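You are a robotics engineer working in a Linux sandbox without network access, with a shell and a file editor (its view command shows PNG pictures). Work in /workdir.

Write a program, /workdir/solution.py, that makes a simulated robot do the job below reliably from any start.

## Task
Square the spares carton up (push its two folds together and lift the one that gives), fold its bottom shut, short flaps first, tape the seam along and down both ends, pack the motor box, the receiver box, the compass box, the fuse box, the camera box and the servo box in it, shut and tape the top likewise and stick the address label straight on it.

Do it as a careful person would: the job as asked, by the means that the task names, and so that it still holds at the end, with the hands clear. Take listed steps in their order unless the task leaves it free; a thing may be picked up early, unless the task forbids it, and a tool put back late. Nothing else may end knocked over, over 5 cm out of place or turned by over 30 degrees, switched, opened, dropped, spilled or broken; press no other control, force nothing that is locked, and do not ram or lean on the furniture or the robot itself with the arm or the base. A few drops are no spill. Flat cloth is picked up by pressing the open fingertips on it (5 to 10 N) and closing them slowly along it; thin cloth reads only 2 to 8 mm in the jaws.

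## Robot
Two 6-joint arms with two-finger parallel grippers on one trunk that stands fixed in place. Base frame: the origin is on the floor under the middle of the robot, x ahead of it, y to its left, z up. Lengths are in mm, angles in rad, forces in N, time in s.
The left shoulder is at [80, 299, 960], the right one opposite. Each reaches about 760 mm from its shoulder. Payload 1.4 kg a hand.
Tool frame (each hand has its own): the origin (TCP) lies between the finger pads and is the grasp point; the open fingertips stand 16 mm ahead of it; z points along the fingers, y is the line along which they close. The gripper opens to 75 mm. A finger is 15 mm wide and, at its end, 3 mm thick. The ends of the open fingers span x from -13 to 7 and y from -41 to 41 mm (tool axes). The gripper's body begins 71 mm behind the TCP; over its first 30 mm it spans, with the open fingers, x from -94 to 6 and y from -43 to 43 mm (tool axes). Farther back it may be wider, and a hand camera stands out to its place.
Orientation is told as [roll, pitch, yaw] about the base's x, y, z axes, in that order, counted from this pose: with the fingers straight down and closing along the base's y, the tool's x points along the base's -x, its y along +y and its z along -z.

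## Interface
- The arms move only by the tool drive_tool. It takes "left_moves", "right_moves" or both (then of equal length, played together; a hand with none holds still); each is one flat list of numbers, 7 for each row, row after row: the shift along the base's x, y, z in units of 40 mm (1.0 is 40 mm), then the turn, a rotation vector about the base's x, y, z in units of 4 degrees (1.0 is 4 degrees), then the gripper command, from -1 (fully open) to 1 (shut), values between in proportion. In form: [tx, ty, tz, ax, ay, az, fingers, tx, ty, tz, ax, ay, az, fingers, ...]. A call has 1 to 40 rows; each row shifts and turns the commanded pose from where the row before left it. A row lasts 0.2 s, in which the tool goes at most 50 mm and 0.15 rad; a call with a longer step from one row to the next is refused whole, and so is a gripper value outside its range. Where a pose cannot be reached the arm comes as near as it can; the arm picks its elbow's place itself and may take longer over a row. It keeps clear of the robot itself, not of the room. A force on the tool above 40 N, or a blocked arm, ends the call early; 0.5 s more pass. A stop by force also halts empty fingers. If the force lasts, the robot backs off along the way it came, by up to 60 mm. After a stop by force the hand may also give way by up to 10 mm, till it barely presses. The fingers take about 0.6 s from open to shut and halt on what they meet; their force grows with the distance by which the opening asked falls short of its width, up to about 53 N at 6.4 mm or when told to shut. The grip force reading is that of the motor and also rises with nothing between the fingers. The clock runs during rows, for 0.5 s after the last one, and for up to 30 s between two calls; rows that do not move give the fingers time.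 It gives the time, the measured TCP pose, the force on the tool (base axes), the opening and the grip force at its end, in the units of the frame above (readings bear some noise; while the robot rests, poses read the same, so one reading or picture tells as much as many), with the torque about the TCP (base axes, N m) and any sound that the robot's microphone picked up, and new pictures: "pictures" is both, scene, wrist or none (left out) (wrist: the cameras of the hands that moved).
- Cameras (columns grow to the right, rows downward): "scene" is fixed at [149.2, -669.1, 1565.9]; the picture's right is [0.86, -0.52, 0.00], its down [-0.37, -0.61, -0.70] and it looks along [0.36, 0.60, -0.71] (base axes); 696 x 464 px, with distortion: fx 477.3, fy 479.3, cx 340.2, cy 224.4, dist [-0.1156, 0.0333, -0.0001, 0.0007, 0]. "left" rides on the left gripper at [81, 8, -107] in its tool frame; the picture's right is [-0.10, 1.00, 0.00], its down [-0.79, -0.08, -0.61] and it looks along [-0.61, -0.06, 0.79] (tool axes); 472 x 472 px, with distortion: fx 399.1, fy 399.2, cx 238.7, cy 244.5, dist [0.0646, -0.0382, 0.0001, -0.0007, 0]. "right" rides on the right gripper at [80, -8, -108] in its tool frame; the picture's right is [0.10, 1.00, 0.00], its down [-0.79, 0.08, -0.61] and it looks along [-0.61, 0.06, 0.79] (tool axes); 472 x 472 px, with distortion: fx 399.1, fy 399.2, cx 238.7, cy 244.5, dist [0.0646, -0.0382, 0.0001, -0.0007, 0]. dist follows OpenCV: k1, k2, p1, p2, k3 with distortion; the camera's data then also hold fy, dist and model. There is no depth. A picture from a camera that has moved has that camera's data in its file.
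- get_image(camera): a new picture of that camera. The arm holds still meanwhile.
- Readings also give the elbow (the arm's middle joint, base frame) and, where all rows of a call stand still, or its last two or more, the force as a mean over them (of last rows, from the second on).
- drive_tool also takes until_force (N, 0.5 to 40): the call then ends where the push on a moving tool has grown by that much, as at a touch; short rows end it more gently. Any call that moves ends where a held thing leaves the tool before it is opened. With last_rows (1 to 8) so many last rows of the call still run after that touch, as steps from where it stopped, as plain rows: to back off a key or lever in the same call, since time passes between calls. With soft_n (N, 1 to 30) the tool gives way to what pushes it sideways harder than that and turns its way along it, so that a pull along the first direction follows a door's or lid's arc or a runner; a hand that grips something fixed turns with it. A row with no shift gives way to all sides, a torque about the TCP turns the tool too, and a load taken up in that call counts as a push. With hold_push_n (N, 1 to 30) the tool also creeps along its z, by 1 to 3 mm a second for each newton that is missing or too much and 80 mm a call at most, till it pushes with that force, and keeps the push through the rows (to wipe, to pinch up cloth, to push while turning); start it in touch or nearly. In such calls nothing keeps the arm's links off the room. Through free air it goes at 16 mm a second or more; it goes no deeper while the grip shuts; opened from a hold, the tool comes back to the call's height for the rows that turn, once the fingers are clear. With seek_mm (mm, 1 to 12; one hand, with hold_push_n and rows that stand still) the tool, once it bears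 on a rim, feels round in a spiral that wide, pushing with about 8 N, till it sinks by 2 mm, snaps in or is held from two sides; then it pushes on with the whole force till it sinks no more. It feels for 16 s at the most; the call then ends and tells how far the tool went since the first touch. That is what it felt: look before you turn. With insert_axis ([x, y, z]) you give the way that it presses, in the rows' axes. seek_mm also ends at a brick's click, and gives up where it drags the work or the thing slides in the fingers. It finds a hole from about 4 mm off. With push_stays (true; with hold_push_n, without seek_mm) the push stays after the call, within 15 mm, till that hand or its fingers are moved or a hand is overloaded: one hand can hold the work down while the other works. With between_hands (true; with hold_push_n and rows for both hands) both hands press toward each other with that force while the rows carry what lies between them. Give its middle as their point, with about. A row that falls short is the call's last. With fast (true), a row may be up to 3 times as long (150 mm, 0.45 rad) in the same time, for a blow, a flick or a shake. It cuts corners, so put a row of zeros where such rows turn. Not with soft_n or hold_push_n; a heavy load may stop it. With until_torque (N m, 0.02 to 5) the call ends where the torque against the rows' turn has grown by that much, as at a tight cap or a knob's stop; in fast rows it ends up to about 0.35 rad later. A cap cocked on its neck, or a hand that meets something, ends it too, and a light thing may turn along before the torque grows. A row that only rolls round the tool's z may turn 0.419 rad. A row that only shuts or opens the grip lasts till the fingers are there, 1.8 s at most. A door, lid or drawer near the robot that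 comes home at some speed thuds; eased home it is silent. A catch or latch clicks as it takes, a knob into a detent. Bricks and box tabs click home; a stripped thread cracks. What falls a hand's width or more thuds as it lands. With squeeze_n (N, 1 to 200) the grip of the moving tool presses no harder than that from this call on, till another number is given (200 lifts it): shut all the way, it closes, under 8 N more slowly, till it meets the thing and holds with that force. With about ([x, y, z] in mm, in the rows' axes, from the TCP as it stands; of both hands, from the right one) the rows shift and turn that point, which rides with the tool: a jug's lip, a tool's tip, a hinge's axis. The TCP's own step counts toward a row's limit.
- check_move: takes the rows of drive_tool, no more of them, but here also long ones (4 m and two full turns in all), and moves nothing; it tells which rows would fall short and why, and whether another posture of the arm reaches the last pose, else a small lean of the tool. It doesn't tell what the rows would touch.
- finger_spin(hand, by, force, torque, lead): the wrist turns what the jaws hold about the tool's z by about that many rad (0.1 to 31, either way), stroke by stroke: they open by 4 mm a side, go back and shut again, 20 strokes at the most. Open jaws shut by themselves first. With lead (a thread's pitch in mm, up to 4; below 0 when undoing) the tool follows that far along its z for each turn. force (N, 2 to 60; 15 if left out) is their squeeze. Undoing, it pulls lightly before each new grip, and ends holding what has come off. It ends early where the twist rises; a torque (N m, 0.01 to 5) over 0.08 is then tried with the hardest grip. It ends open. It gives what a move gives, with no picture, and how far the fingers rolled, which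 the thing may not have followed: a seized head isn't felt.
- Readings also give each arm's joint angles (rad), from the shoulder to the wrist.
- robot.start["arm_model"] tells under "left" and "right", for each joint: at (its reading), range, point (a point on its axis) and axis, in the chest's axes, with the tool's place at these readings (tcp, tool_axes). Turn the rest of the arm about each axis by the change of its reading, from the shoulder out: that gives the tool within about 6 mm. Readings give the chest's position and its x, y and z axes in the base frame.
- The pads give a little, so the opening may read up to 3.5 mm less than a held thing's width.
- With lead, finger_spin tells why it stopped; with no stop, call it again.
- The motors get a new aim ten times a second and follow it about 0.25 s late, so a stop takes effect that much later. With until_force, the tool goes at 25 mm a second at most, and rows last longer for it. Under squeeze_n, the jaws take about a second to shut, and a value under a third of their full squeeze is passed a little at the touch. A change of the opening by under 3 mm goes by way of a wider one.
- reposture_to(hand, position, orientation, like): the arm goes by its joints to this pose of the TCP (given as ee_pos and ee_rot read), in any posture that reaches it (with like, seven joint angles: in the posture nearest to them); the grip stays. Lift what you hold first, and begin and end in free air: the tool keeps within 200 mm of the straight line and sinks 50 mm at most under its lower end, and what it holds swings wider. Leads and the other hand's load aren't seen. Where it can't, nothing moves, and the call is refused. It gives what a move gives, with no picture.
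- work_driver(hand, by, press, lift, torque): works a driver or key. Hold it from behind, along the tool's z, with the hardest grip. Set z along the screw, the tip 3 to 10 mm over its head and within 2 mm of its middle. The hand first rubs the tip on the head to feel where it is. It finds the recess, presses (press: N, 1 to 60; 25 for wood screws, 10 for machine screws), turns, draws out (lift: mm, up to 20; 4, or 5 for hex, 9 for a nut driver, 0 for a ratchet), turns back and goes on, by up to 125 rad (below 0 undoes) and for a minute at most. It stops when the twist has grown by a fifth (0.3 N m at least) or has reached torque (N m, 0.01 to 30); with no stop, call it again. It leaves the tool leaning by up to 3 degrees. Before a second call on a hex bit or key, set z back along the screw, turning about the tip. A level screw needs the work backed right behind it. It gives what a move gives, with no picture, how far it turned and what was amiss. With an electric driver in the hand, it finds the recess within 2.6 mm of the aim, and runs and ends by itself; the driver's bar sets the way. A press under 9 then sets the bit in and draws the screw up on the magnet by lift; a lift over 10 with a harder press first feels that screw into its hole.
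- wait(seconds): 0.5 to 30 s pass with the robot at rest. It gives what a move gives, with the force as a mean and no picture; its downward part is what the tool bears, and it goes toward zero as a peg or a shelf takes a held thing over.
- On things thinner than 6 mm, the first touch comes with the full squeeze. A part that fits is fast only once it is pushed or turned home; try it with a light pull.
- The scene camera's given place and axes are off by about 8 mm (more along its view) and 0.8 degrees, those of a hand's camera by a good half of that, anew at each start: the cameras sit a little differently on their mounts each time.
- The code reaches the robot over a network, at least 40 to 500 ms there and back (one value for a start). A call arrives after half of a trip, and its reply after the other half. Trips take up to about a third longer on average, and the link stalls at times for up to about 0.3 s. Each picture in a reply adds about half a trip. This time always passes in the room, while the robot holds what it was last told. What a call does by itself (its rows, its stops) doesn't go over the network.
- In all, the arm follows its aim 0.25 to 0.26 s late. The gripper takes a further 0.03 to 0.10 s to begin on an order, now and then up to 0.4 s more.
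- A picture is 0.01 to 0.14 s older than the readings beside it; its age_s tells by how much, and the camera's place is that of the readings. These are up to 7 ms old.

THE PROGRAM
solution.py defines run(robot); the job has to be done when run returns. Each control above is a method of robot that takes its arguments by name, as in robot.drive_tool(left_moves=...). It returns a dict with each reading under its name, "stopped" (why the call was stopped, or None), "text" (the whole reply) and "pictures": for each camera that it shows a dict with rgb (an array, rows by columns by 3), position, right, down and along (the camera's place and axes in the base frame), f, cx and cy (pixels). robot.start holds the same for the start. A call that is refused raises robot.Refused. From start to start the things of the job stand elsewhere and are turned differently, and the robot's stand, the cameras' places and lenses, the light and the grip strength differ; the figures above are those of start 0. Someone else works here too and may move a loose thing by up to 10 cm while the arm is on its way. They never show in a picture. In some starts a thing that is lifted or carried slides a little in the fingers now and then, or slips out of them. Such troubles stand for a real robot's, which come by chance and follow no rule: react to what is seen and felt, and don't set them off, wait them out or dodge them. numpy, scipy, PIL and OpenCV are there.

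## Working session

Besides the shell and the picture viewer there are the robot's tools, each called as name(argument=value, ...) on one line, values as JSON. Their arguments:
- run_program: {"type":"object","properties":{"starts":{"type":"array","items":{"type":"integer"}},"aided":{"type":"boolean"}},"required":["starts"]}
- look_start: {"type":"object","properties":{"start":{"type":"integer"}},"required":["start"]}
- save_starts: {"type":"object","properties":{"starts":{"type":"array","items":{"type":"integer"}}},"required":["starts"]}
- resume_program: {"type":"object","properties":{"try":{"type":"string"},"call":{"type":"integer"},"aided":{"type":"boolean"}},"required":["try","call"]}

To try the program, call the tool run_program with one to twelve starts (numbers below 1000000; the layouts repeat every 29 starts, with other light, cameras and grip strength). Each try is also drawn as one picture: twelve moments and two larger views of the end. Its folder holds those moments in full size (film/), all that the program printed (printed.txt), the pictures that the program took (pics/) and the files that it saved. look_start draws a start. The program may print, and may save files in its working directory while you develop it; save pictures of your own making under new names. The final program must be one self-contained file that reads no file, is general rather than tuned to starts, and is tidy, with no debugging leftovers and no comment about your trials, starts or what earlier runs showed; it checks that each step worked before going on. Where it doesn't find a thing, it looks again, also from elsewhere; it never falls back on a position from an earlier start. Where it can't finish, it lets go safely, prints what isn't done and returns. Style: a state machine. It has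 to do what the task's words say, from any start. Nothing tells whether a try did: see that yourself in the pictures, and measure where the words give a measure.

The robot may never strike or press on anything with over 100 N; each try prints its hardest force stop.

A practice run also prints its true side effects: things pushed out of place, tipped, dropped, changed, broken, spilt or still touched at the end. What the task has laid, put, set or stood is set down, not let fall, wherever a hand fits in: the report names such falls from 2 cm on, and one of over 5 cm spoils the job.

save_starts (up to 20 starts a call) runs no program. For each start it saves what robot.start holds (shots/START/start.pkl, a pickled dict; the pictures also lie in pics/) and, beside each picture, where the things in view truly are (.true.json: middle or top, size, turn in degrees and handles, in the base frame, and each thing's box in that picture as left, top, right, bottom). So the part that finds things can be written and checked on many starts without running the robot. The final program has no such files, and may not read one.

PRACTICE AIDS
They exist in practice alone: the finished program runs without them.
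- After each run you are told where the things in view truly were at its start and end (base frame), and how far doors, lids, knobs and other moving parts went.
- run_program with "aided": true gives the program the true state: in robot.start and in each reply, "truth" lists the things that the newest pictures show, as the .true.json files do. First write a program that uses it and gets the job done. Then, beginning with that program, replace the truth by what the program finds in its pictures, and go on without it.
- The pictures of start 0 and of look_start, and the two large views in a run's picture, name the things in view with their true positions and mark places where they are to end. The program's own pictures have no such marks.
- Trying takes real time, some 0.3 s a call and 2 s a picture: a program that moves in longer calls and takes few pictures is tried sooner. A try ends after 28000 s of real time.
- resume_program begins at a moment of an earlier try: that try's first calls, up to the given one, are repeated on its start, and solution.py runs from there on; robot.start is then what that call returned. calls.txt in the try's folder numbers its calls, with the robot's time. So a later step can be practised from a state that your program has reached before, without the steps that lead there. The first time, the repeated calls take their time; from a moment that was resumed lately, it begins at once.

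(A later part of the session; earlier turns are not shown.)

```bash
cd /workdir && sed -n 272,398p src/e_job.py
```

```text
    def square_carton(self):
        """Stands the end walls up and folds them well past square, so that they spring back to square."""
        carton = self.find_carton()
        if carton.shear < 7:
            return 'centre_carton'
        if carton.shear > 70:
            return 'stand_carton'
        u = carton.axes[:, 0]

        def astride(angle, push=0.0, press=0.0, off=0.0):
            """One fingertip on the right wall and one on or over the top, with the fold between them."""
            fold = 110 * X + 3 * Z + 160 * swing(X, Z, angle) + (4 + off) * swing(X, Z, angle / 2)
            tilt = np.interp(angle, (75, 100, 136), (35, 27, 19))
            tip = fold - 23 * swing(X, Z, max(angle, 55)) + 25 * swing(-X, Z, tilt)
            return self.beside_fold(tip[0], tip[2], -tilt, push * swing(u, Z, angle + 90) - press * Z, 0.6).opened(50)

        stop = self.beside_fold(-116, 1, 42, -2 * Z)
        self.travel(left=stop.backed(35).shifted(-8 * u), right=astride(carton.shear, off=55))
        self.expect(*(self.sheared(shear) for shear in (85, 55, 20)))
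        self.move(speed=70, left=[stop.shifted(6 * Z - 10 * u), stop.gently()], right=[astride(carton.shear, off=20), astride(carton.shear)])
        self.move(speed=70, right=[astride(angle, *table_of(angle, (75, 104), [(3, 0), (1.5, 9)])) for angle in np.linspace(carton.shear + 5, 104, 9)])
        self.move(left=[stop.shifted(-5 * u), stop.backed(90), self.left.eased(stop.backed(200))])
        self.move(speed=18, rest=5, right=[astride(112, 0.5, 7.5), astride(120, 0, 6.5), astride(128, 0, 6.5), astride(136, 0, 8)])
        self.move(speed=70, right=[*(astride(angle) for angle in (136, 123, 110)), astride(90, off=10), astride(85, off=60)])
        return 'square_carton'

    # ------------------------------------------------------------ turning the carton

    def clamp(self, side, carton, roll, press, gap=0.0):
        """A hand on an end wall. The right one's shut fingers are a pivot; the left one's open fingers keep the carton square and roll it."""
        out = SIDE[side] * heading(carton.seam)
        spot = carton.place + (113 + gap) * out + max(TABLE + 64 - carton.place[2], 0) / 2 * Z
        if side == 'right':
            course, dip = table_of(carton.seam, (55, 90, 125), [(15, 31), (28, 20), (40, 22)])
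            return self.roomy(side, Aim.touching(spot, out, pointing(carton.seam - course, dip, 60), press), carton.blocks)
        aside, leans = swing(heading(carton.seam - 90), -Z, roll), np.arange(12, 50, 2)
        aims = [Aim.at(spot + 8 * sin(rad(lean)) * out, frame(swing(-out, aside, lean), aside), 64, -press * out) for lean in leans]
        room = [self.left.room(aim, carton.blocks).item() for aim in aims]
        return aims[np.argmax(np.minimum(room, 14) + 2 * np.minimum(room, 6) - abs(leans - 26) / 3)]

    def carry(self, way, outcomes):
        """Takes the carton between the hands through a way of poses, each paired with the left hand's roll."""
        self.travel(**{side: self.clamp(side, *way[0], 0, 20 + abs(way[0][0].shear - 90) / 2) for side in SIDE})
        self.home_in(*SIDE)
        self.expect(*outcomes)
        self.move(speed=50, **{side: [self.clamp(side, *way[0], press) for press in (0, 7.5)] for side in SIDE})
        for steps in (way[1:2], way[2:]):
            if abs(norm(self.left.reached() - self.right.reached()) - 228) > 22:
                raise Trouble('the carton is not between the fingertips')
            self.move(speed=70, rest=1, **{side: [self.clamp(side, *step, 7.5) for step in steps] for side in SIDE})
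        self.move(speed=50, **{side: [self.clamp(side, *way[-1], 0, gap) for gap in (0, 22)] for side in SIDE})

    def tumble(self, carton, goal):
        """Lifts the carton, rolls it by a quarter turn away from the robot and sets it down as the goal."""
        roll = least_roll(carton)
        way = [(carton, roll)]
        for share, lift in [(0, 15), (0.25, 15), (0.5, 15), (0.75, 15), (1, 15), (1, -2)]:
            pose = replace(carton, shear=90.0).slid(carton.place + share * (goal.place - carton.place), share * (goal.seam - carton.seam))
            way.append((pose.rolled(90 * share).lifted(lift), roll + 90 * share))
        self.carry(way, [goal, carton.slid(goal.place, goal.seam - carton.seam), carton])

    def stand_carton(self):
        """Stands the lying carton up: at first on its top flaps, later on its taped bottom."""
        if not self.find_carton().lying:
            return 'fold_short_flaps' if self.end == 'bottom' else 'spread_flaps'
        seam, place, lower = (92, WORK_PLACE, 0) if self.end == 'bottom' else (SEAM - 3, PACK_PLACE, 90)
        self.tumble(self.shift(LYING_PLACE, seam, 60), standing(place, SEAM + 1, lower))
        return 'stand_carton'

    def lay_carton(self):
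        """Lays the carton on its side, the open top toward the robot."""
        carton = self.find_carton()
        if carton.lying:
            self.end, self.spread = 'top', False
            return 'stand_carton'
        self.tumble(carton, carton.slid(LYING_PLACE, SEAM - 3 - carton.seam).rolled(90).lifted(0))
        return 'lay_carton'

    def shift(self, place, seam, within=18.0):
        """Takes the carton to a place and squares it, unless it is near enough."""
        for _ in range(3):
            carton = self.find_carton()
            goal = replace(carton, shear=90.0).slid(place, seam - carton.seam)
            if norm(goal.place - carton.place) < within and max(abs(seam - carton.seam), abs(carton.shear - 90)) < within / 3:
                return carton
            poses = carton, goal.slid((carton.place + goal.place) / 2, (carton.seam - seam) / 2).lifted(12), goal.lifted(2)
            room = {roll: min(self.left.room(self.clamp('left', pose, roll, press, gap), pose.blocks).item()
                              for pose in poses[::2] for press, gap in [(7.5, 0), (0, 22)]) for roll in range(15, 136, 15)}
            roll = max(room, key=lambda roll: min(room[roll], 8) - abs(roll - 90) / 15)
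            self.carry([(pose, roll) for pose in poses], [goal, carton])
        raise Trouble('the carton does not go to its place')

    # ------------------------------------------------------------ folding

    def spread_flaps(self):
        """Bends the short flaps outward, so that the hand has room in the carton."""
        carton = self.shift(PACK_PLACE, SEAM, 24)
        axes = {'left': pointing(carton.seam - 180, 68), 'right': pointing(carton.seam - 90, 55)}

        def on_flap(side, angle, press=0.01):
            return flap_aim(carton, side, -angle, axes[side], -press, 62)

        self.travel(**{side: on_flap(side, -22).shifted(50 * Z) for side in SIDE})
        self.expect(carton.folded(short=-55), carton.folded(short=-25), carton)
        self.spread = True
        self.move(speed=70, **{side: [on_flap(side, -22), on_flap(side, -5)] + [
            on_flap(side, angle, np.interp(angle, (0, 40, 75, 100), (3, 7, 5.5, 4))) for angle in range(10, 116, 15)] for side in SIDE})
        self.move(**{side: [on_flap(side, angle) for angle in (115, 90, 65, 40, 15)] + [on_flap(side, 0).shifted(45 * Z)] for side in SIDE})
        return 'pack'

    def fold_short_flaps(self):
        """Folds both short flaps right down into the carton, so that they spring back no farther than level."""
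        carton = self.shift(WORK_PLACE if self.end == 'bottom' else PACK_PLACE, SEAM, 27)
        _, seam, far = carton.lid()
        leans = {'left': [(42, 22, -10), (45, 22, -10), (57, 0, 3), (36, -1, 3), (12, -2, 4), (0, 0, 0)],
                 'right': [(40, 40, 26), (36, 38, 26), (48, 13, 20), (40, 7, 12), (11, 1, 4), (0, 8, 0)]}
        starts = {side: carton.flaps[FLAPS.index((side, 1))] for side in SIDE}

        def on_flap(side, angle, pressing=1.0):
            out = SIDE[side] * seam
            lean, aside, spin = table_of(angle, (-40, 0, 90, 128, 165, 178), leans[side])
            press = np.interp(angle - starts[side], (0, 25, 50, 75, 100, 130), (0, 1.5, 3, 3.5, 3.5, 3.4) if self.spread else (0, 6.5, 7.5, 5.8, 4, 3.4))
            axes = frame(swing(swing(-Z, -out, lean), far, aside), out) @ about(2, rad(spin))
            squared = replace(carton, shear=np.interp(angle, (0, 80), (carton.shear, 90)))
            return self.arms[side].eased(flap_aim(squared, side, angle, axes, pressing * press), 20, 0.02)

        self.travel(**{side: arm.eased(on_flap(side, starts[side]).shifted(30 * SIDE[side] * seam)) for side, arm in self.arms.items()})
```

```bash
cd /workdir && cat dev/sm dev/lq dev/ll; tail -n 15 runs/057_start65/printed.txt | cut -c1-300; ls runs/057_start65
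```

```text
#!/bin/bash
# summary of runs
for d in $(ls -d /workdir/runs/${1}*); do echo -n "--- $(basename $d): "; grep -E "^==|TROUBLE|NONE|thud|Error|crack" $d/log.txt | sed -E 's/^== //; s/ t=.*//; s/^  (#[0-9]+).*heard:/\1 heard/; s/ \(the readings.*//; s/; the commanded.*//; s/a move ended early: //' | cut -c1-110 | awk '{if($1==p&&NF==2)printf "%s",$2; else printf " %s",$0; p=$1} END{print ""}'; done
#!/bin/bash
/workdir/dev/ll $1 $2 $3 ${4:-170} | sed -E 's/ (lb|rb|lt|rt)=-?[0-9]+//g; s/ !! heard://; s/ fl\[[^]]*\]//g'
#!/bin/bash
# ll RUN from to [width]
d=$(ls -d /workdir/runs/${1}* | head -1); echo "--- $(basename $d)"
awk -v a=$2 -v b=$3 '{ if (match($0,/#[0-9]+|see\[[0-9]+/)) {s=substr($0,RSTART,RLENGTH); gsub(/[^0-9]/,"",s); n=s+0} if(n>=a&&n<=b) print}' $d/log.txt | sed -E 's/ w0//g; s/  */ /g; s/see\[([0-9]+)[^]]*\]/see\1/; s/ th=(8[5-9]|9[0-5]) / /' | cut -c1-${4:-150}
calls.txt
film
film.png
log.pkl
log.txt
p000_left.png
p000_right.png
p000_scene.png
p003_left.png
p005_left.png
p007_left.png
p009_left.png
p011_left.png
p013_left.png
p015_left.png
p017_right.png
p019_right.png
p021_right.png
p023_right.png
p025_right.png
p027_right.png
p029_right.png
p030_scene.png
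pics
printed.txt
solution.py
```

```bash
cd /workdir && cat src/a_core.py
```

```text
"""Erects, packs, tapes and labels the spares carton with two soft arms. Lengths in mm, forces in N."""
import re
from collections import Counter
from contextlib import suppress
from dataclasses import dataclass, field, replace
from functools import cached_property
from itertools import product

import cv2
import numpy as np
from numpy import cos, sin, radians as rad
from numpy.linalg import norm
from scipy.ndimage import map_coordinates
from scipy.optimize import least_squares
from scipy.spatial.transform import Rotation

# ---------------------------------------------------------------- geometry

X, Y, Z = np.eye(3)
SIDE = {'left': 1.0, 'right': -1.0}
OTHER = {'left': 'right', 'right': 'left'}
TABLE = 740.0


class Trouble(Exception):
    """A step did not work out."""


def vec(*values):
    return np.array(values, float)


def unit(v):
    return np.asarray(v, float) / norm(v)


def turn(rotvec):
    return Rotation.from_rotvec(rotvec).as_matrix()


def turn_of(matrix):
    return Rotation.from_matrix(matrix).as_rotvec()


def heading(degrees):
    return vec(cos(rad(degrees)), sin(rad(degrees)), 0)


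def bearing(v):
    return np.degrees(np.arctan2(v[1], v[0]))


def wrap(degrees, period=360):
    return (degrees + period / 2) % period - period / 2


def swing(start, toward, degrees):
    """The direction `start` turned by so many degrees toward the perpendicular direction `toward`."""
    return start * cos(rad(degrees)) + toward * sin(rad(degrees))


def frame(z, x):
    z = unit(z)
    x = unit(x - z * (x @ z))
    return np.column_stack([x, np.cross(z, x), z])


def pointing(course, dip, roll=0.0):
    """Tool axes with the fingers along a bearing and dipped below level; without roll the camera hangs underneath."""
    z, x = (swing(heading(course), -Z, dip + more) for more in (0, 90))
    return frame(z, swing(x, np.cross(z, x), roll))


def about(axis, angles):
    """Rotation matrices about a coordinate axis, for an array of angles."""
    i, j = (axis + 1) % 3, (axis + 2) % 3
    out = np.zeros(np.shape(angles) + (3, 3))
    out[..., axis, axis] = 1
    out[..., i, i] = out[..., j, j] = cos(angles)
    out[..., j, i] = sin(angles)
    out[..., i, j] = -sin(angles)
    return out


CUBE = np.array(list(product((-1.0, 1.0), repeat=3)))
LATTICE = np.array(list(product(np.linspace(-1, 1, 7), repeat=3)))
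GLOBE = np.array([swing(heading(a), Z, e) for a in range(9, 360, 18) for e in (-89, -45, -1, 1, 45, 89)])


@dataclass
class Block:
    """A cuboid: its middle, its axes as columns, its half sizes, its colour and the radii by which it is rounded."""
    middle: np.ndarray
    axes: np.ndarray
    half: np.ndarray
    tint: str = ''
    radii: tuple = ()

    def distance(self, points):
        over = abs((points - self.middle) @ self.axes) - self.half
        return norm(np.maximum(over, 0), axis=-1) + np.minimum(over.max(-1), 0)

    def corners(self):
        local = np.sign(GLOBE) * (self.half - self.radii) + GLOBE * self.radii if self.radii else CUBE * self.half
        return self.middle + local @ self.axes.T

    def hides(self, eye, points):
        start, rays = (eye - self.middle) @ self.axes, (points - eye) @ self.axes + 1e-9
        near, far = np.sort([(-self.half - start) / rays, (self.half - start) / rays], axis=0)
        return np.maximum(near.max(-1), 0) < np.minimum(far.min(-1), 1 - 2 / norm(rays, axis=-1))


def block(middle, size, tint='', radii=()):
    return Block(vec(*middle), np.eye(3), vec(*size) / 2, tint, radii)


# ---------------------------------------------------------------- the arms

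JOINT_LOW = vec(-2.55, -1.536, 0.44, -1.536, -1.536, -2.059)
JOINT_HIGH = vec(2.55, 2.059, 3.054, 1.536, 1.536, 2.059)
STIFFNESS = vec(80, 80, 80, 10, 10, 10) * 1000
FRICTION = rad([0.2, 0.33, 0.42, 0.2, 0.3, 0.25])
STRIDE = vec(450, 450, 400, 260, 200, 150)
FLANGE = np.array([[0, 0, 1], [0, 1, 0], [-1, 0, 0.]])
FINGERS_DOWN = np.diag([-1.0, 1.0, -1.0])
TIP = vec(-3, 0, 16)
TRUNK = [block((0, 0, 832), (344, 910, 104)), *(block((60, 300 * sign, 920), (140, 130, 70)) for sign in (1, -1))]
FINGER_BALLS = [(x, y, z, r) for z, y, r, xs in [(12, 1, 4, (-9, 3)), (-4, 2, 6, (-16, -7, 1)), (-22, 4, 8, (-25, -13, -1)),
                                                 (-42, 7, 11, (-38, -21, -4)), (-63, 13, 14, (-80, -55, -31, -7))] for x in xs]


class Chain:
    """The links of an arm, given the errors of its six joint readings, of its foot's place and of its foot's tilt."""

    def __init__(self, side, errors=np.zeros(11)):
        self.side, self.offsets = side, errors[..., :6]
        self.foot = vec(60, 300 * SIDE[side], 960) + errors[..., 6:9]
        self.stand = about(0, errors[..., 9]) @ about(1, errors[..., 10])

    def links(self, q):
        """Places and axes of the shoulder, elbow, both wrist joints and the tool, for one or many postures."""
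        q = np.moveaxis(q + self.offsets, -1, 0)
        base = self.stand @ about(2, q[0])
        upper = base @ about(1, q[1])
        fore = upper @ about(1, q[2] - np.pi / 2)
        wrist = fore @ about(1, q[3])
        hand = wrist @ about(2, q[4]) @ about(0, q[5])
        axes = [upper, fore, wrist, hand, hand @ FLANGE]
        places = [self.foot + base @ vec(20, 0, 0)]
        for matrix, step in zip(axes, [(0, 0, 264), (245, 0, 60), (74, 0, 0), (166.35, 0, -44)]):
            places.append(places[-1] + matrix @ vec(*step))
        return places, axes

    def tool(self, q):
        places, axes = self.links(q)
        return places[-1], axes[-1]

    def posture(self, place, axes):
        """The joint readings for one or many tool poses, and the margin to the arm's limits (below zero: out of reach)."""
        w = np.moveaxis((place - 166.35 * axes[..., 2] - 44 * axes[..., 0] - self.foot) @ self.stand, -1, 0)
        yaw = np.arctan2(w[1], w[0])
        m = np.moveaxis(about(2, -yaw) @ self.stand.T @ axes @ FLANGE.T, (-2, -1), (0, 1))
        pitch = (np.arctan2(-m[2, 0], m[0, 0]) + 2) % (2 * np.pi) - 2
        r, z = np.hypot(w[0], w[1]) - 20 - 74 * cos(pitch), w[2] + 74 * sin(pitch)
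        upper, fore, reach = 264.0, np.hypot(245, 60), np.hypot(r, z)
        bend = np.arccos(np.clip((reach ** 2 - upper ** 2 - fore ** 2) / (2 * upper * fore), -1, 1))
        shoulder = np.arctan2(r, z) - np.arctan2(fore * sin(bend), upper + fore * cos(bend))
        elbow = bend + np.arctan2(60, 245)
        q = np.stack([yaw, shoulder, elbow, pitch - shoulder - elbow + np.pi / 2,
                      np.arcsin(np.clip(m[1, 0], -1, 1)), np.arctan2(-m[1, 2], m[1, 1])], -1) - self.offsets
        return q, np.minimum(joint_margin(q), (upper + fore - reach - 4) / 100)

    def torques(self, q, point, force):
        """What the joints must give, in one or many postures, for a force that is exerted at a point of the tool frame."""
        places, axes = self.links(q)
        spot, level = places[-1] + axes[-1] @ point, axes[0][..., 1]
        joints = zip([self.foot, *places[:4], places[3]], [Z, level, level, level, axes[2][..., 2], axes[3][..., 0]])
        return np.stack([np.cross(shaft, spot - pivot) @ force for pivot, shaft in joints], -1)

    def balls(self, q, opening, extra=()):
        """Balls (middles, radii) that cover the arm, and what it holds, in each of the postures q."""
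        hand = [(x, s * (opening / 2 + y), z, r) for x, y, z, r in FINGER_BALLS for s in (1, -1)]
        hand += [(x, y, -85, 16) for x in (-78, -44, -10) for y in (-28, 28)]
        hand += [(-44, 0, z, 31) for z in (-110, -145, -180)]
        hand += [(x, 8 * SIDE[self.side], -112, r) for x, r in [(5, 7), (25, 7), (45, 7), (65, 7), (86, 18)]]
        groups = [[(0, 0, z, r) for z, r in [(60, 50), (120, 34), (160, 34), (200, 34), (264, 52)]],
                  [(x, 0, 60, r) for x, r in [(35, 42), (95, 30), (140, 30), (185, 30), (245, 44)]],
                  [(40, 0, 45, 30), (74, 0, 65, 36)], [], hand + list(extra)]
        groups = [np.reshape(group, (-1, 4)) for group in groups]
        middles = [place[:, None] + group[:, :3] @ matrix.swapaxes(1, 2)
                   for place, matrix, group in zip(*self.links(np.atleast_2d(q)), groups)]
        return np.concatenate(middles, 1), np.concatenate(groups)[:, 3]


def joint_margin(q):
    return np.minimum(q - JOINT_LOW, JOINT_HIGH - q).min(-1)


@dataclass
class Aim:
    """Where a tool is to be, how far it is open, the force that it is to exert at a point of its frame, and how fast it may come."""
    place: np.ndarray
    axes: np.ndarray
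    opening: float = 0.0
    force: np.ndarray = field(default_factory=lambda: np.zeros(3))
    point: np.ndarray = field(default_factory=lambda: TIP)
    speed: float = np.inf

    @staticmethod
    def at(spot, axes, opening=0.0, force=(0, 0, 0), point=TIP):
        return Aim(spot - axes @ point, axes, opening, vec(*force), point)

    @staticmethod
    def touching(spot, normal, axes, press=0.0, opening=0.0):
        """The fingertips' foremost corner on a surface with the given outward normal."""
        x, y, _ = normal @ axes
        return Aim.at(spot, axes, opening, -press * normal, TIP - vec(8 * np.clip(3 * x, -1, 1), 2 * y + opening / 2 * np.clip(10 * y, -1, 1), 0))

    @property
    def spot(self):
        return self.place + self.axes @ self.point

    def shifted(self, by):
        return replace(self, place=self.place + by, force=np.zeros(3))

    def backed(self, distance):
        return self.shifted(-distance * self.axes[:, 2])

    def opened(self, opening):
        return replace(self, opening=opening)

    def pushing(self, force):
        return replace(self, force=force)

    def gently(self):
        return replace(self, speed=25)

    def toward(self, goal, share):
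        axes = turn(turn_of(goal.axes @ self.axes.T) * share) @ self.axes
        start = self.place + self.axes @ goal.point
        return Aim.at(start + (goal.spot - start) * share, axes, goal.opening,
                      self.force + (goal.force - self.force) * share, goal.point)


@dataclass
class Load:
    """What a hand holds: its weight, its centre of mass and balls that cover it, in the tool frame."""
    weight: float = 0.0
    middle: np.ndarray = field(default_factory=lambda: np.zeros(3))
    balls: tuple = ()


class Arm:
    """One arm: its readings, what it was last told, and its chain of links as drawn and as it truly is."""

    def __init__(self, side, reply):
        self.side = side
        self.chain = self.nominal = Chain(side)
        self.load = Load()
        self.read(reply)
        self.adopt_reading()

    def read(self, reply):
        a, s = reply[self.side + '_joint angles'], -SIDE[self.side]
        self.joints = vec(s * a[0], a[1], a[3], a[4], -s * (a[5] - np.pi / 2), s * a[6])
        self.read_pose = (vec(*reply[self.side + '_ee_pos']),
                          Rotation.from_euler('xyz', reply[self.side + '_ee_rot']).as_matrix() @ FINGERS_DOWN)
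        self.force = vec(*reply[self.side + '_ft_force'])
        self.width = reply[self.side + '_width']
        self.squeeze = reply[self.side + '_grip_force']

    def adopt_reading(self, stopped=True):
        """Goes on from where the arm is. After a stop the robot takes the measured pose as its command."""
        self.aim, self.wanted, self.drag = self.now(), self.joints, np.zeros(6)
        self.told = self.read_pose if stopped else self.nominal.tool(self.motors(self.aim)[0])

    def now(self):
        return self.aim_of(self.joints, 0.0 if self.squeeze > 3 else self.width)

    def aim_of(self, q, opening):
        return Aim(*self.chain.tool(q), opening)

    def posture(self, aim):
        return self.chain.posture(aim.place, aim.axes)[0]

    def motors(self, aim):
        """The joint command with which the soft arm rests at the aim, and its margin to the limits."""
        q, margin = self.chain.posture(aim.place, aim.axes)
        loads = [(aim.point, aim.force), (self.load.middle, self.load.weight * Z)]
        command = q + sum(self.chain.torques(q, point, force) / STIFFNESS for point, force in loads if force.any())
        return command, np.minimum(margin, joint_margin(command))

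    def step(self, aim):
        """The shift and turn that take the arm on to the aim, with a lead against its joints' friction."""
        q = self.motors(aim)[0]
        self.drag = np.clip(self.drag + q - self.wanted, -FRICTION, FRICTION)
        place, axes = self.nominal.tool(np.clip(q + self.drag, JOINT_LOW + 0.005, JOINT_HIGH - 0.005))
        step = np.r_[place - self.told[0], turn_of(axes @ self.told[1].T)]
        self.told, self.wanted, self.aim = (place, axes), q, aim
        return step

    def learn_droop(self, share):
        """Takes a share of what the hand lacks of its aim, in free air, into the commands from now on."""
        aim, now = self.aim_of(self.posture(self.aim), 0), self.now()
        shift, angle = aim.place - now.place, turn_of(aim.axes @ now.axes.T)
        if norm(shift) > 10 and (self.force + self.load.weight * Z) @ unit(shift) < -6:
            raise Trouble(f'the {self.side} hand has met something')
        self.told = self.told[0] - share * shift, turn(-share * angle) @ self.told[1]

    def reached(self):
        """Where the aim's spot has truly got to."""
        return replace(self.now(), point=self.aim.point).spot

    def margin(self, aim):
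        """How far the command for an aim stays from the joints' limits and from the trunk; below zero it cannot be given."""
        q, margin = self.motors(aim)
        middles, radii = self.nominal.balls(q, aim.opening)
        room = np.min([(b.distance(middles) - radii)[:, 5:].min(1) for b in TRUNK], 0)
        return np.minimum(margin, room.reshape(np.shape(margin)) / 100)

    def room(self, aim, blocks):
        """How far the arm stays from its limits and, but for its fingers, from the table and the blocks."""
        middles, radii = self.chain.balls(self.posture(aim), aim.opening)
        gaps = np.min([middles[..., 2] - TABLE, *(b.distance(middles) for b in blocks)], 0) - radii
        return np.minimum(150 * self.margin(aim), gaps[:, radii > 10].min(1))

    def eased(self, aim, most=45, margin=0.04):
        """The aim, pitched about its spot by as little as brings it within reach."""
        axis, tried = np.cross(Z, heading(np.degrees(self.posture(aim)[0]))), []
        for degrees in sorted(range(-most, most + 1), key=abs):
            pitched = Aim.at(aim.spot, turn(axis * rad(degrees)) @ aim.axes, aim.opening, aim.force, aim.point)
            tried.append((self.margin(pitched), pitched))
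            if tried[-1][0] >= margin:
                break
        return max(tried, key=lambda pair: pair[0])[1]


class Mover:
    """Drives both arms along straight lines or along planned ways round the things on the table."""

    def __init__(self, robot):
        self.robot = robot
        self.arms = {side: Arm(side, robot.start) for side in SIDE}
        self.left, self.right = self.arms['left'], self.arms['right']
        self.random = np.random.default_rng(0)
        self.heard = []

    def obstacles(self):
        return TRUNK

    def send(self, **arguments):
        reply = self.robot.drive_tool(**arguments)
        for arm in self.arms.values():
            arm.read(reply)
        self.heard += (reply.get('heard') or '').replace(',', ' ').split()
        return reply

    def play(self, rows, **options):
        """Sends rows of aims (one dict by side for each row), forty to a call."""
        moves = {side + '_moves': [] for side in rows[0]}
        for row in rows:
            steps = {side: self.arms[side].step(aim) for side, aim in row.items()}
            parts = 1 + int(max(max(norm(step[:3]) / 49, norm(step[3:]) / 0.148) for step in steps.values()))
            for side, step in steps.items():
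                moves[side + '_moves'] += np.r_[step[:3] / 40 / parts, step[3:] / rad(4) / parts, 1 - row[side].opening / 37.5].tolist() * parts
        for first in range(0, max(map(len, moves.values())), 40 * 7):
            reply = self.send(**{key: numbers[first:first + 40 * 7] for key, numbers in moves.items()}, **options)
            shortfalls = np.array(re.findall(r'short by ([\d.]+) mm and ([\d.]+) rad', reply['text']), float).reshape(-1, 2)
            if reply['stopped'] or (shortfalls.sum(0) > (5, 0.07)).any():
                for side in SIDE if reply['stopped'] else rows[0]:
                    self.arms[side].adopt_reading(reply['stopped'])
                raise Trouble('a move ended early: ' + str(reply['stopped'] or 'out of reach'))

    def rows_for(self, side, start, goal, speed):
        """How many rows a hand needs from one aim to the next, as a real number."""
        arm = self.arms[side]
        places, axes = arm.nominal.tool([arm.motors(start.toward(goal, share))[0] for share in np.linspace(0, 1, 5)])
        shift = norm(np.diff(places, axis=0), axis=1).max()
        angle = norm(turn_of(axes[1:] @ axes[:-1].swapaxes(1, 2)), axis=1).max()
        return 4 * max(shift / (min(speed, goal.speed) * 0.2), angle / min(0.135, 0.04 + speed / 1800))

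    def move(self, speed=120, rest=0, squeeze=None, **ways):
        """Moves hands straight from aim to aim; two ways of equal length keep in step at every aim."""
        ways = {side: [self.arms[side].aim, *(way if isinstance(way, list) else [way])] for side, way in ways.items()}
        costs = {side: np.array([self.rows_for(side, a, b, speed) + 1e-3 for a, b in zip(way, way[1:])])
                 for side, way in ways.items()}
        if len({len(way) for way in ways.values()}) == 1:
            costs = dict.fromkeys(ways, np.max(list(costs.values()), 0))
        count = int(max(cost.sum() for cost in costs.values())) + 1
        rows = [{} for _ in range(count)]
        for side, way in ways.items():
            marks = np.r_[0, np.cumsum(costs[side])]
            for row, t in zip(rows, np.interp(np.arange(1, count + 1) / count, marks / marks[-1], range(len(way)))):
                i = min(int(t), len(way) - 2)
                row[side] = way[i].toward(way[i + 1], t - i)
        self.play(rows + rows[-1:] * rest, **({'squeeze_n': squeeze} if squeeze else {}))

    def fingers(self, side, opening, rest=2, squeeze=None):
        self.move(rest=rest, squeeze=squeeze, **{side: self.arms[side].aim.opened(opening)})

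    def gaps(self, side, q, opening, blocks, laden=True):
        """For each posture and each ball of an arm, its distance from the table, the blocks and the other arm; and the radii."""
        arm, other = self.arms[side], self.arms[OTHER[side]]
        middles, radii = arm.chain.balls(q, opening, arm.load.balls if laden else ())
        gap = middles[..., 2] - TABLE
        for b in blocks:
            gap = np.minimum(gap, b.distance(middles))
        (theirs,), sizes = other.chain.balls(other.posture(other.aim), other.aim.opening, other.load.balls)
        squares = (middles ** 2).sum(-1)[..., None] - 2 * middles @ theirs.T + (theirs ** 2).sum(-1)
        return (np.minimum(gap, (np.sqrt(abs(squares)) - sizes - 12).min(-1)) - radii)[:, 1:], radii[1:]

    def slack(self, side, aims, blocks, laden=False):
        """For each aim, the room that the arm keeps from its limits and from the blocks; thin parts need less of it."""
        arm = self.arms[side]
        q, margin = arm.chain.posture(np.array([aim.place for aim in aims]), np.array([aim.axes for aim in aims]))
        room, within = 150 * margin, margin > 0
        gaps, radii = self.gaps(side, q[within], aims[0].opening, blocks, laden)
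        room[within] = np.minimum(room[within], (gaps * (0.7 + 8 / radii)).min(1))
        return room

    def roomy(self, side, aim, blocks=(), most=30):
        """The aim, turned about its spot by as little as keeps the arm well within its limits and clear of the blocks."""
        arm, best = self.arms[side], np.zeros(3)
        for scale in most * 0.4 ** np.arange(3):
            turns = best + scale * LATTICE
            turns = turns[norm(turns, axis=1) <= most]
            room = arm.room(Aim.at(aim.spot, turn(rad(turns)) @ aim.axes, aim.opening, aim.force, aim.point), blocks)
            best = turns[np.argmax(np.minimum(room, 14) + 2 * np.minimum(room, 6) - norm(turns, axis=1) / 3)]
        return Aim.at(aim.spot, turn(rad(best)) @ aim.axes, aim.opening, aim.force, aim.point)

    def plan(self, side, goal, room=28):
        """A way in joint space to the goal that keeps clear of everything known: two random trees, then short cuts."""
        arm, blocks = self.arms[side], self.obstacles()
        low, high = np.maximum(JOINT_LOW + 0.1, vec(-1.4, -0.7, 0.7, -9, -9, -9)), np.minimum(JOINT_HIGH - 0.1, vec(1.4, 1.3, 9, 9, 9, 9))
        ends = np.array([arm.posture(arm.aim), arm.posture(goal)])
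        scale = np.maximum(STRIDE, 250 * (arm.load.weight > 2))
        at_ends = self.gaps(side, ends, goal.opening, blocks)[0]

        def free(a, b):
            q = np.linspace(a, b, int(norm((b - a) * scale) / 14) + 2)
            from_ends = norm((q[:, None] - ends) * scale, axis=-1)
            needed = np.minimum(room, (at_ends - 42 / room + room / 230 * from_ends[..., None]).min(1))
            return all((self.gaps(side, q[k::3], goal.opening, blocks)[0] >= needed[k::3]).all() for k in range(min(3, len(q))))

        way = list(ends) if free(*ends) else None
        trees = [[[ends[0]]], [[ends[1]]]]
        for attempt in range(500 if way is None else 0):
            centre = ends[0] + (ends[1] - ends[0]) * self.random.choice([0, 1, self.random.random()])
            spread = self.random.uniform(15, 90 + attempt)
            q = np.clip(centre + spread * (self.random.normal(size=6) - vec(0, 0.6, 0.4, 0, 0, 0)) / scale, low, high)
            reached = []
            for tree in trees:
                branch = min(tree, key=lambda path: norm((path[-1] - q) * scale))
                if free(branch[-1], q):
                    tree.append(branch + [q])
                    reached.append(branch)
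            if len(reached) == 2:
                way = reached[0] + [q] + reached[1][::-1]
                break
        if way is None and room > 7:
            return self.plan(side, goal, room // 2)
        if way is None:
            raise Trouble(f'no free way for the {side} arm')
        for _ in range(40):
            if len(way) > 2:
                i, j = sorted(self.random.choice(len(way) - 1, 2, replace=False))
                a, b = (way[k] + (way[k + 1] - way[k]) * self.random.choice([end, self.random.random()]) for k, end in [(i, 0), (j, 1)])
                if free(a, b):
                    way = way[:i + 1] + [a, b] + way[j + 1:]
                    way = way[:1] + [q for before, q in zip(way, way[1:]) if norm(q - before) > 1e-9]
        steps = [q for a, b in zip(way, way[1:]) for q in np.linspace(a, b, int(norm((b - a) * scale) / 45) + 2)[1:]]
        return [arm.aim_of(q, goal.opening) for q in steps[:-1]] + [goal]

    def travel(self, **goals):
        """Takes the hands through free air to their goals, one after the other."""
        for side, goal in goals.items():
            if self.arms[side].margin(goal) < 0:
                raise Trouble(f'a place is out of reach of the {side} arm')
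            self.move(speed=220, rest=2, **{side: self.plan(side, goal)})
            self.arms[side].learn_droop(0.6)

    def home_in(self, *sides):
        """Makes up for what hands in free air still lack of their aims."""
        for _ in range(2):
            astray = {side: self.arms[side].aim for side in sides if norm(self.arms[side].reached() - self.arms[side].aim.spot) > 1.5}
            for side in astray:
                self.arms[side].learn_droop(0.9)
            if astray:
                self.move(rest=1, **astray)
```

```bash
cd /workdir && cat src/d_bench.py
```

```text
from c_sight import *  # build: skip


# ---------------------------------------------------------------- finding, taking and setting down

SURVEY = [(210, 470, 940, -20, 50, -60), (200, 440, 910, -50, 50, -30), (490, 250, 1020, -70, 60, 40), (430, 70, 940, 0, 80, 20),
          (280, 100, 880, -50, 60, -30), (340, 200, 910, 50, 50, 30), (220, 510, 970, -40, 70, -20)]
ON_TABLE = vec(30, 30, 0, 0, 0, 20)
SQUEEZE = {'left': 16, 'right': 200}
CARRY_HEIGHT = {'left': 45, 'right': 130}
FLAT_HEIGHT, FLAT_SHEAR = TABLE + 6.1, 2.2
HAUNTS = [(Thing('sheet', vec(720, 30, TABLE), np.eye(3)), (160, 280), 15),
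          (Carton('carton', vec(450, 80, FLAT_HEIGHT), turn(-Z * np.pi / 2), FLAT_SHEAR), (250, 250), 180),
          (Thing('gun', vec(600, -330, TABLE + 29), np.eye(3)), (220, 220), 50),
          (Thing('feeder', vec(500, -450, TABLE + 75), np.eye(3)), (250, 200), 50),
          *((Thing(name, vec(490, 290, TABLE), np.eye(3)), (300, 330), 180) for name in BOXES)]


def mirrored(side, x, y, z, course, dip, roll):
    """An open hand's aim, given as for the left hand."""
    return Aim.at(vec(x, y * SIDE[side], z), pointing(course * SIDE[side], dip, roll * SIDE[side]), 75)


def doubt_of(thing):
    """How far a thing on the table may be from a guess, in each of its ways to vary."""
    if thing.name != 'carton':
        return ON_TABLE
    if thing.shear < 5:
        return np.r_[ON_TABLE, [0.3] * 9]
    if thing.lying:
        return np.r_[ON_TABLE, 15, [2] * 8]
    return np.r_[30, 0.5, 30, 0, 20, 0, 8, [2] * 4, np.where(thing.flaps[4:] > 75, 3, 12)]


@dataclass
class Hold:
    """A thing in a hand: how it lay before, and how it is gripped."""
    lay: Thing
    grip: Grip


class Bench(Mover):
    """Keeps track of where the things are, looks for them and moves them about."""

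    def __init__(self, robot):
        super().__init__(robot)
        self.sight = Sight()
        self.things = {'unknown': Thing('unknown', TABLE * Z, np.eye(3))}
        self.held = {}
        self.guesses = []
        self.casts = {camera: [] for camera in DOUBTS}
        self.surveyed = [View(camera, picture, self.arms, self.casts[camera]) for camera, picture in robot.start['pictures'].items()]

    def obstacles(self, *but):
        return [*TRUNK, *(b for name, thing in self.things.items() if name not in but for b in thing.blocks)]

    def overhangs(self):
        """The room under the carton's upper flaps, out of which a hand cannot rise."""
        carton = self.things['carton']
        return [replace(b, middle=b.middle - drop * Z) for b in carton.blocks[8:] for drop in (35, 70) if not carton.lying]

    def rest(self, *sides):
        self.travel(**{side: mirrored(side, 290, 400, 990, -15, 62, 0) for side in sides if side not in self.held})

    def view(self, camera):
        view = View(camera, self.robot.get_image(camera=camera)['pictures'][camera], self.arms, self.casts[camera])
        view.settle(self.sight.errors)
        return view

    def gaze(self, side, target, distance, dips=(35, 65), afresh=False):
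        """A picture from the nearest pose (or, afresh, from any) in which a hand's camera has the target in free view."""
        arm, blocks = self.arms[side], self.obstacles()
        point = MOUNTS[side][0] + distance * swing(Z, -X, 23)
        aims = [Aim.at(target, pointing(bearing(target - arm.chain.foot) + course, dip, roll) @ about(1, rad(23)), 75, point=point)
                for course, dip, roll in self.random.uniform((-90, dips[0], -90), (90, dips[1], 90), (700, 3))]
        eyes = np.array([aim.place + aim.axes @ MOUNTS[side][0] for aim in aims])
        hidden = sum(b.hides(target, eyes) for thing in self.things.values() if norm(thing.middle - target) > 60 for b in thing.blocks)
        effort = self.random.uniform(0, 5, len(aims)) if afresh else self.effort(side, aims)
        self.travel(**{side: aims[np.argmax(np.minimum(self.slack(side, aims, blocks), 25) - 20 * (hidden > 0) - effort)]})
        return self.view(side)

    def effort(self, side, aims):
        """Roughly the seconds that it takes to get to each aim."""
        arm = self.arms[side]
        q = arm.chain.posture(np.array([aim.place for aim in aims]), np.array([aim.axes for aim in aims]))[0]
        return 1.5 * norm(q - arm.joints, axis=1)

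    def look_round(self, askew):
        """Takes pictures of the whole table with both hands."""
        self.travel(right=mirrored('right', *SURVEY[-1]))
        for side in SIDE:
            for pose in SURVEY:
                self.travel(**{side: self.arms[side].eased(mirrored(side, *pose + vec(0, 0, 0, askew, 0, 0)))})
                self.surveyed.append(self.view(side))
        self.surveyed.append(self.view('scene'))

    def search(self, views, reaches):
        """Looks for every thing all over its part of the table; gives those that show well."""
        found = {}
        for thing, span, degrees in HAUNTS:
            shun = [b for other in found.values() for b in other.blocks]
            for askew in (0, 25, -25):
                guess = self.sight.seek(thing, views, span, degrees, shun)
                if thing.name == 'sheet':
                    support = max(self.sight.showing(guess, view) for view in views)
                else:
                    finding, = self.sight.fit(views, [(guess.slid(guess.middle, askew), doubt_of(guess))], found.values(), reaches)
                    guess, support = finding.thing, finding.support
                if support > 0.5:
                    found[thing.name] = guess
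                    break
        return found

    def take_stock(self):
        """Finds the things in the survey's pictures, and from them the errors of the arms and the cameras."""
        views, sight = self.surveyed, Sight()
        self.sight = sight
        by_camera = {camera: [view for view in views if view.camera == camera] for camera in DOUBTS}
        for side in SIDE:
            sight.find_tips(side, by_camera[side])
        for view in views:
            view.settle(sight.errors)
        known = [thing for thing in self.search(by_camera['scene'], (5, 3, 3)).values() if thing.name != 'sheet']
        if not known:
            raise Trouble('nothing shows in the scene camera')
        for side in SIDE:
            sight.align(side, by_camera[side], known)
        sight.fit(views, [(thing, doubt_of(thing)) for thing in known], reaches=(16, 12, 8, 5), calibrate=True)
        found = self.search(views, (16, 12, 8, 5, 3))
        missing = [thing.name for thing, *_ in HAUNTS if thing.name not in found]
        if missing:
            raise Trouble('not found: ' + ', '.join(missing))
        carton = found['carton']
        found['carton'] = max([carton, carton.slid(carton.place, 180)], key=lambda guess: slit_contrast(guess, views))
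        findings = sight.fit(views, [(thing, doubt_of(thing)) for thing in found.values()], reaches=(8, 5, 3, 3), calibrate=True)
        self.things = {finding.thing.name: finding.thing for finding in findings}
        for side, arm in self.arms.items():
            arm.chain = true_chain(side, sight.errors[side])
            arm.aim = arm.aim_of(arm.wanted, arm.aim.opening)

    def locate(self, views, guesses, spans=(0, 40, 130), enough=0.7):
        """The best fit to the views at or near one of the guesses at a thing, or None; it is kept as the thing's place."""
        others = [thing for name, thing in self.things.items() if name != guesses[0].name]

        def fitted(start, *reaches):
            return self.sight.fit(views, [(start, doubt_of(start))], others, (*reaches, 8, 5, 3, 3))[0]

        for span in spans:
            best = max(fitted(self.sight.seek(guess, views, (span, span), span / 2) if span else guess, 24, 16, 12) for guess in guesses)
            for x, y, degrees in self.random.normal(size=(6, 3)) * (4, 4, 1.5):
                if 0.5 < best.support < 0.96:
                    best = max(best, fitted(best.thing.slid(best.thing.middle + (x, y, 0), degrees)))
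            if best.support > enough and best.count > 12 and best.doubt[:3].max() < 4:
                self.things[best.thing.name] = best.thing
                return best.thing

    def find(self, side, name, views=()):
        """Looks for a thing in the given pictures, and then from other places."""
        known = self.things[name]
        found = views and self.locate(views, [known], (0, 40))
        for attempt in range(4):
            if found:
                return found
            found = self.locate([self.gaze(side, known.middle, 280, afresh=attempt > 0), self.view('scene')], [known], (0, 130, 250))
        raise Trouble(f'the {name} is not to be seen')

    def expect(self, carton, *others):
        """Notes how the carton should come out of a step, and how else it might."""
        self.things['carton'], self.guesses = carton, [carton, *others]

    def find_carton(self):
        """Measures the carton with all three cameras, unless nothing has happened to it since it was last measured."""
        views = []
        for enough, spans in [(0.86, (0, 40)), (0.75, (0, 40, 130)), (0.7, (0, 40, 130, 250))]:
            if self.guesses:
                views = [*views[-3:], *(self.gaze(side, self.guesses[0].place, 340, afresh=bool(views)) for side in SIDE), self.view('scene')]
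                if self.locate(views, self.guesses, spans, enough):
                    self.guesses = []
        if self.guesses:
            raise Trouble('the carton does not look as it should')
        return self.things['carton']

    def carton_stays(self):
        """Whether the cameras, from where they are, still see the carton in its place; if not, its new place is kept."""
        known = self.things['carton']
        seen = self.locate([self.view(camera) for camera in DOUBTS], [known], enough=0.62)
        if not seen:
            raise Trouble('the carton does not look as it should')
        if norm((seen.place - known.place)[:2]) < 6 and abs(seen.seam - known.seam) < 2.5:
            self.things['carton'] = known
        return self.things['carton'] is known

    def above(self, side, aim, height):
        return self.arms[side].eased(aim.backed(20).shifted(height * Z))

    def best_grip(self, side, thing, grips):
        """Of grips with their drawbacks, the best one: the room that it has, the thing named to suit it, and the grip."""
        options = [(like, grip, drawback) for like in thing.likes() for grip, drawback in grips]
        aims = [grip.on(like, 75) for like, grip, _ in options]
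        slack = self.slack(side, aims, self.obstacles(thing.name) + self.overhangs())
        best = np.argmax(2 * np.minimum(slack, 7) + np.minimum(slack, 18) / 2 - self.effort(side, aims) - [option[2] for option in options])
        return slack[best], *options[best][:2]

    def pick(self, side, name, grips):
        """Goes over a thing, makes sure that it still lies there, grips it and lifts it."""
        arm = self.arms[side]
        for _ in range(4):
            slack, thing, grip = self.best_grip(side, self.things[name], grips)
            if slack < 1:
                raise Trouble(f'no room to grip the {name}')
            self.travel(**{side: self.above(side, grip.on(thing, 75), 45)})
            self.things[name] = thing
            seen = self.find(side, name, [self.view(side)])
            aim = grip.on(seen, 75)
            over = self.above(side, aim, 45)
            if norm(over.place - arm.aim.place) < 15 and norm(turn_of(over.axes @ arm.aim.axes.T)) < 0.25:
                break
        else:
            raise Trouble(f'the {name} does not stay in its place')
        self.move(speed=90, rest=1, **{side: [self.above(side, aim, 25), aim.toward(over, 0.2), aim.gently()]})
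        self.fingers(side, 0, 3, SQUEEZE[side])
        if abs(arm.width - grip.width) > 6:
            self.fingers(side, min(arm.width + 14, 75))
            self.move(**{side: over.opened(arm.aim.opening)})
            raise Trouble(f'the {name} is not squarely in the jaws')
        self.held[side], arm.load = Hold(self.things.pop(name), grip.squared()), grip.squared().load(name)
        self.move(speed=70, **{side: [arm.eased(arm.aim.shifted(20 * Z), 4), self.above(side, arm.aim, CARRY_HEIGHT[side])]})
        self.regard_hold(side)

    def holds(self, side):
        return abs(self.arms[side].width - self.held[side].grip.width) < 8

    def play(self, rows, **options):
        super().play(rows, **options)
        for side, hold in self.held.items():
            if not self.holds(side):
                raise Trouble(f'the {hold.lay.name} has slipped out of the jaws')

    def regard_hold(self, side, *cameras):
        """Measures how the held thing sits in the jaws; it may have slid or pivoted. Further cameras take their bearings from the carton."""
        arm, hold = self.arms[side], self.held[side]
        views, across = [self.view(camera) for camera in (side, 'scene', *cameras)], abs(hold.grip.axes[:, 1])
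        doubt, findings = np.r_[8 - (7 - arm.load.weight) * across, 0.7 + 4 * across], []
        marks = {'carton': (self.things['carton'], np.zeros(15))} if cameras else {}
        others = [thing for name, thing in self.things.items() if name not in marks]
        for pivots in [(0, 6, -6), (16, -16), (30, -30, 50, -50)]:
            for pivot in pivots:
                guess = replace(hold.grip, axes=hold.grip.axes @ about(1, rad(pivot))).thing(hold.lay.name, arm.now())
                finding = self.sight.fit(views, [(guess, doubt), *marks.values()], others, (28, 18, 12, 8, 5, 3, 3))[0]
                grip = Grip.of(finding.thing, arm.now(), hold.grip.width)
                findings.append((finding.support - min(norm(turn_of(grip.axes @ hold.grip.axes.T)), 0.2) * 0.8, grip))
            worth, grip = max(findings, key=lambda pair: pair[0])
            if worth > 0.75:
                break
        if worth > 0.62:
            hold.grip, arm.load = grip, grip.load(hold.lay.name)
        return hold.grip

    def put(self, side, goal):
        """Sets the held thing down in the given pose and takes the hand off it."""
        arm = self.arms[side]
        self.travel(**{side: self.above(side, self.held[side].grip.on(goal), CARRY_HEIGHT[side])})
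        aim = self.regard_hold(side).on(goal)
        self.move(speed=70, **{side: [arm.eased(aim.shifted(10 * Z)), arm.eased(aim.shifted(-2 * Z), margin=0.01).gently()]})
        self.things[goal.name] = goal
        self.release(side, 75)
        self.move(**{side: self.above(side, arm.aim, 45)})

    def release(self, side, opening):
        arm = self.arms[side]
        arm.load = Load()
        del self.held[side]
        with suppress(Trouble):
            self.move(rest=1, **{side: arm.aim})
        self.fingers(side, opening, 3)
```

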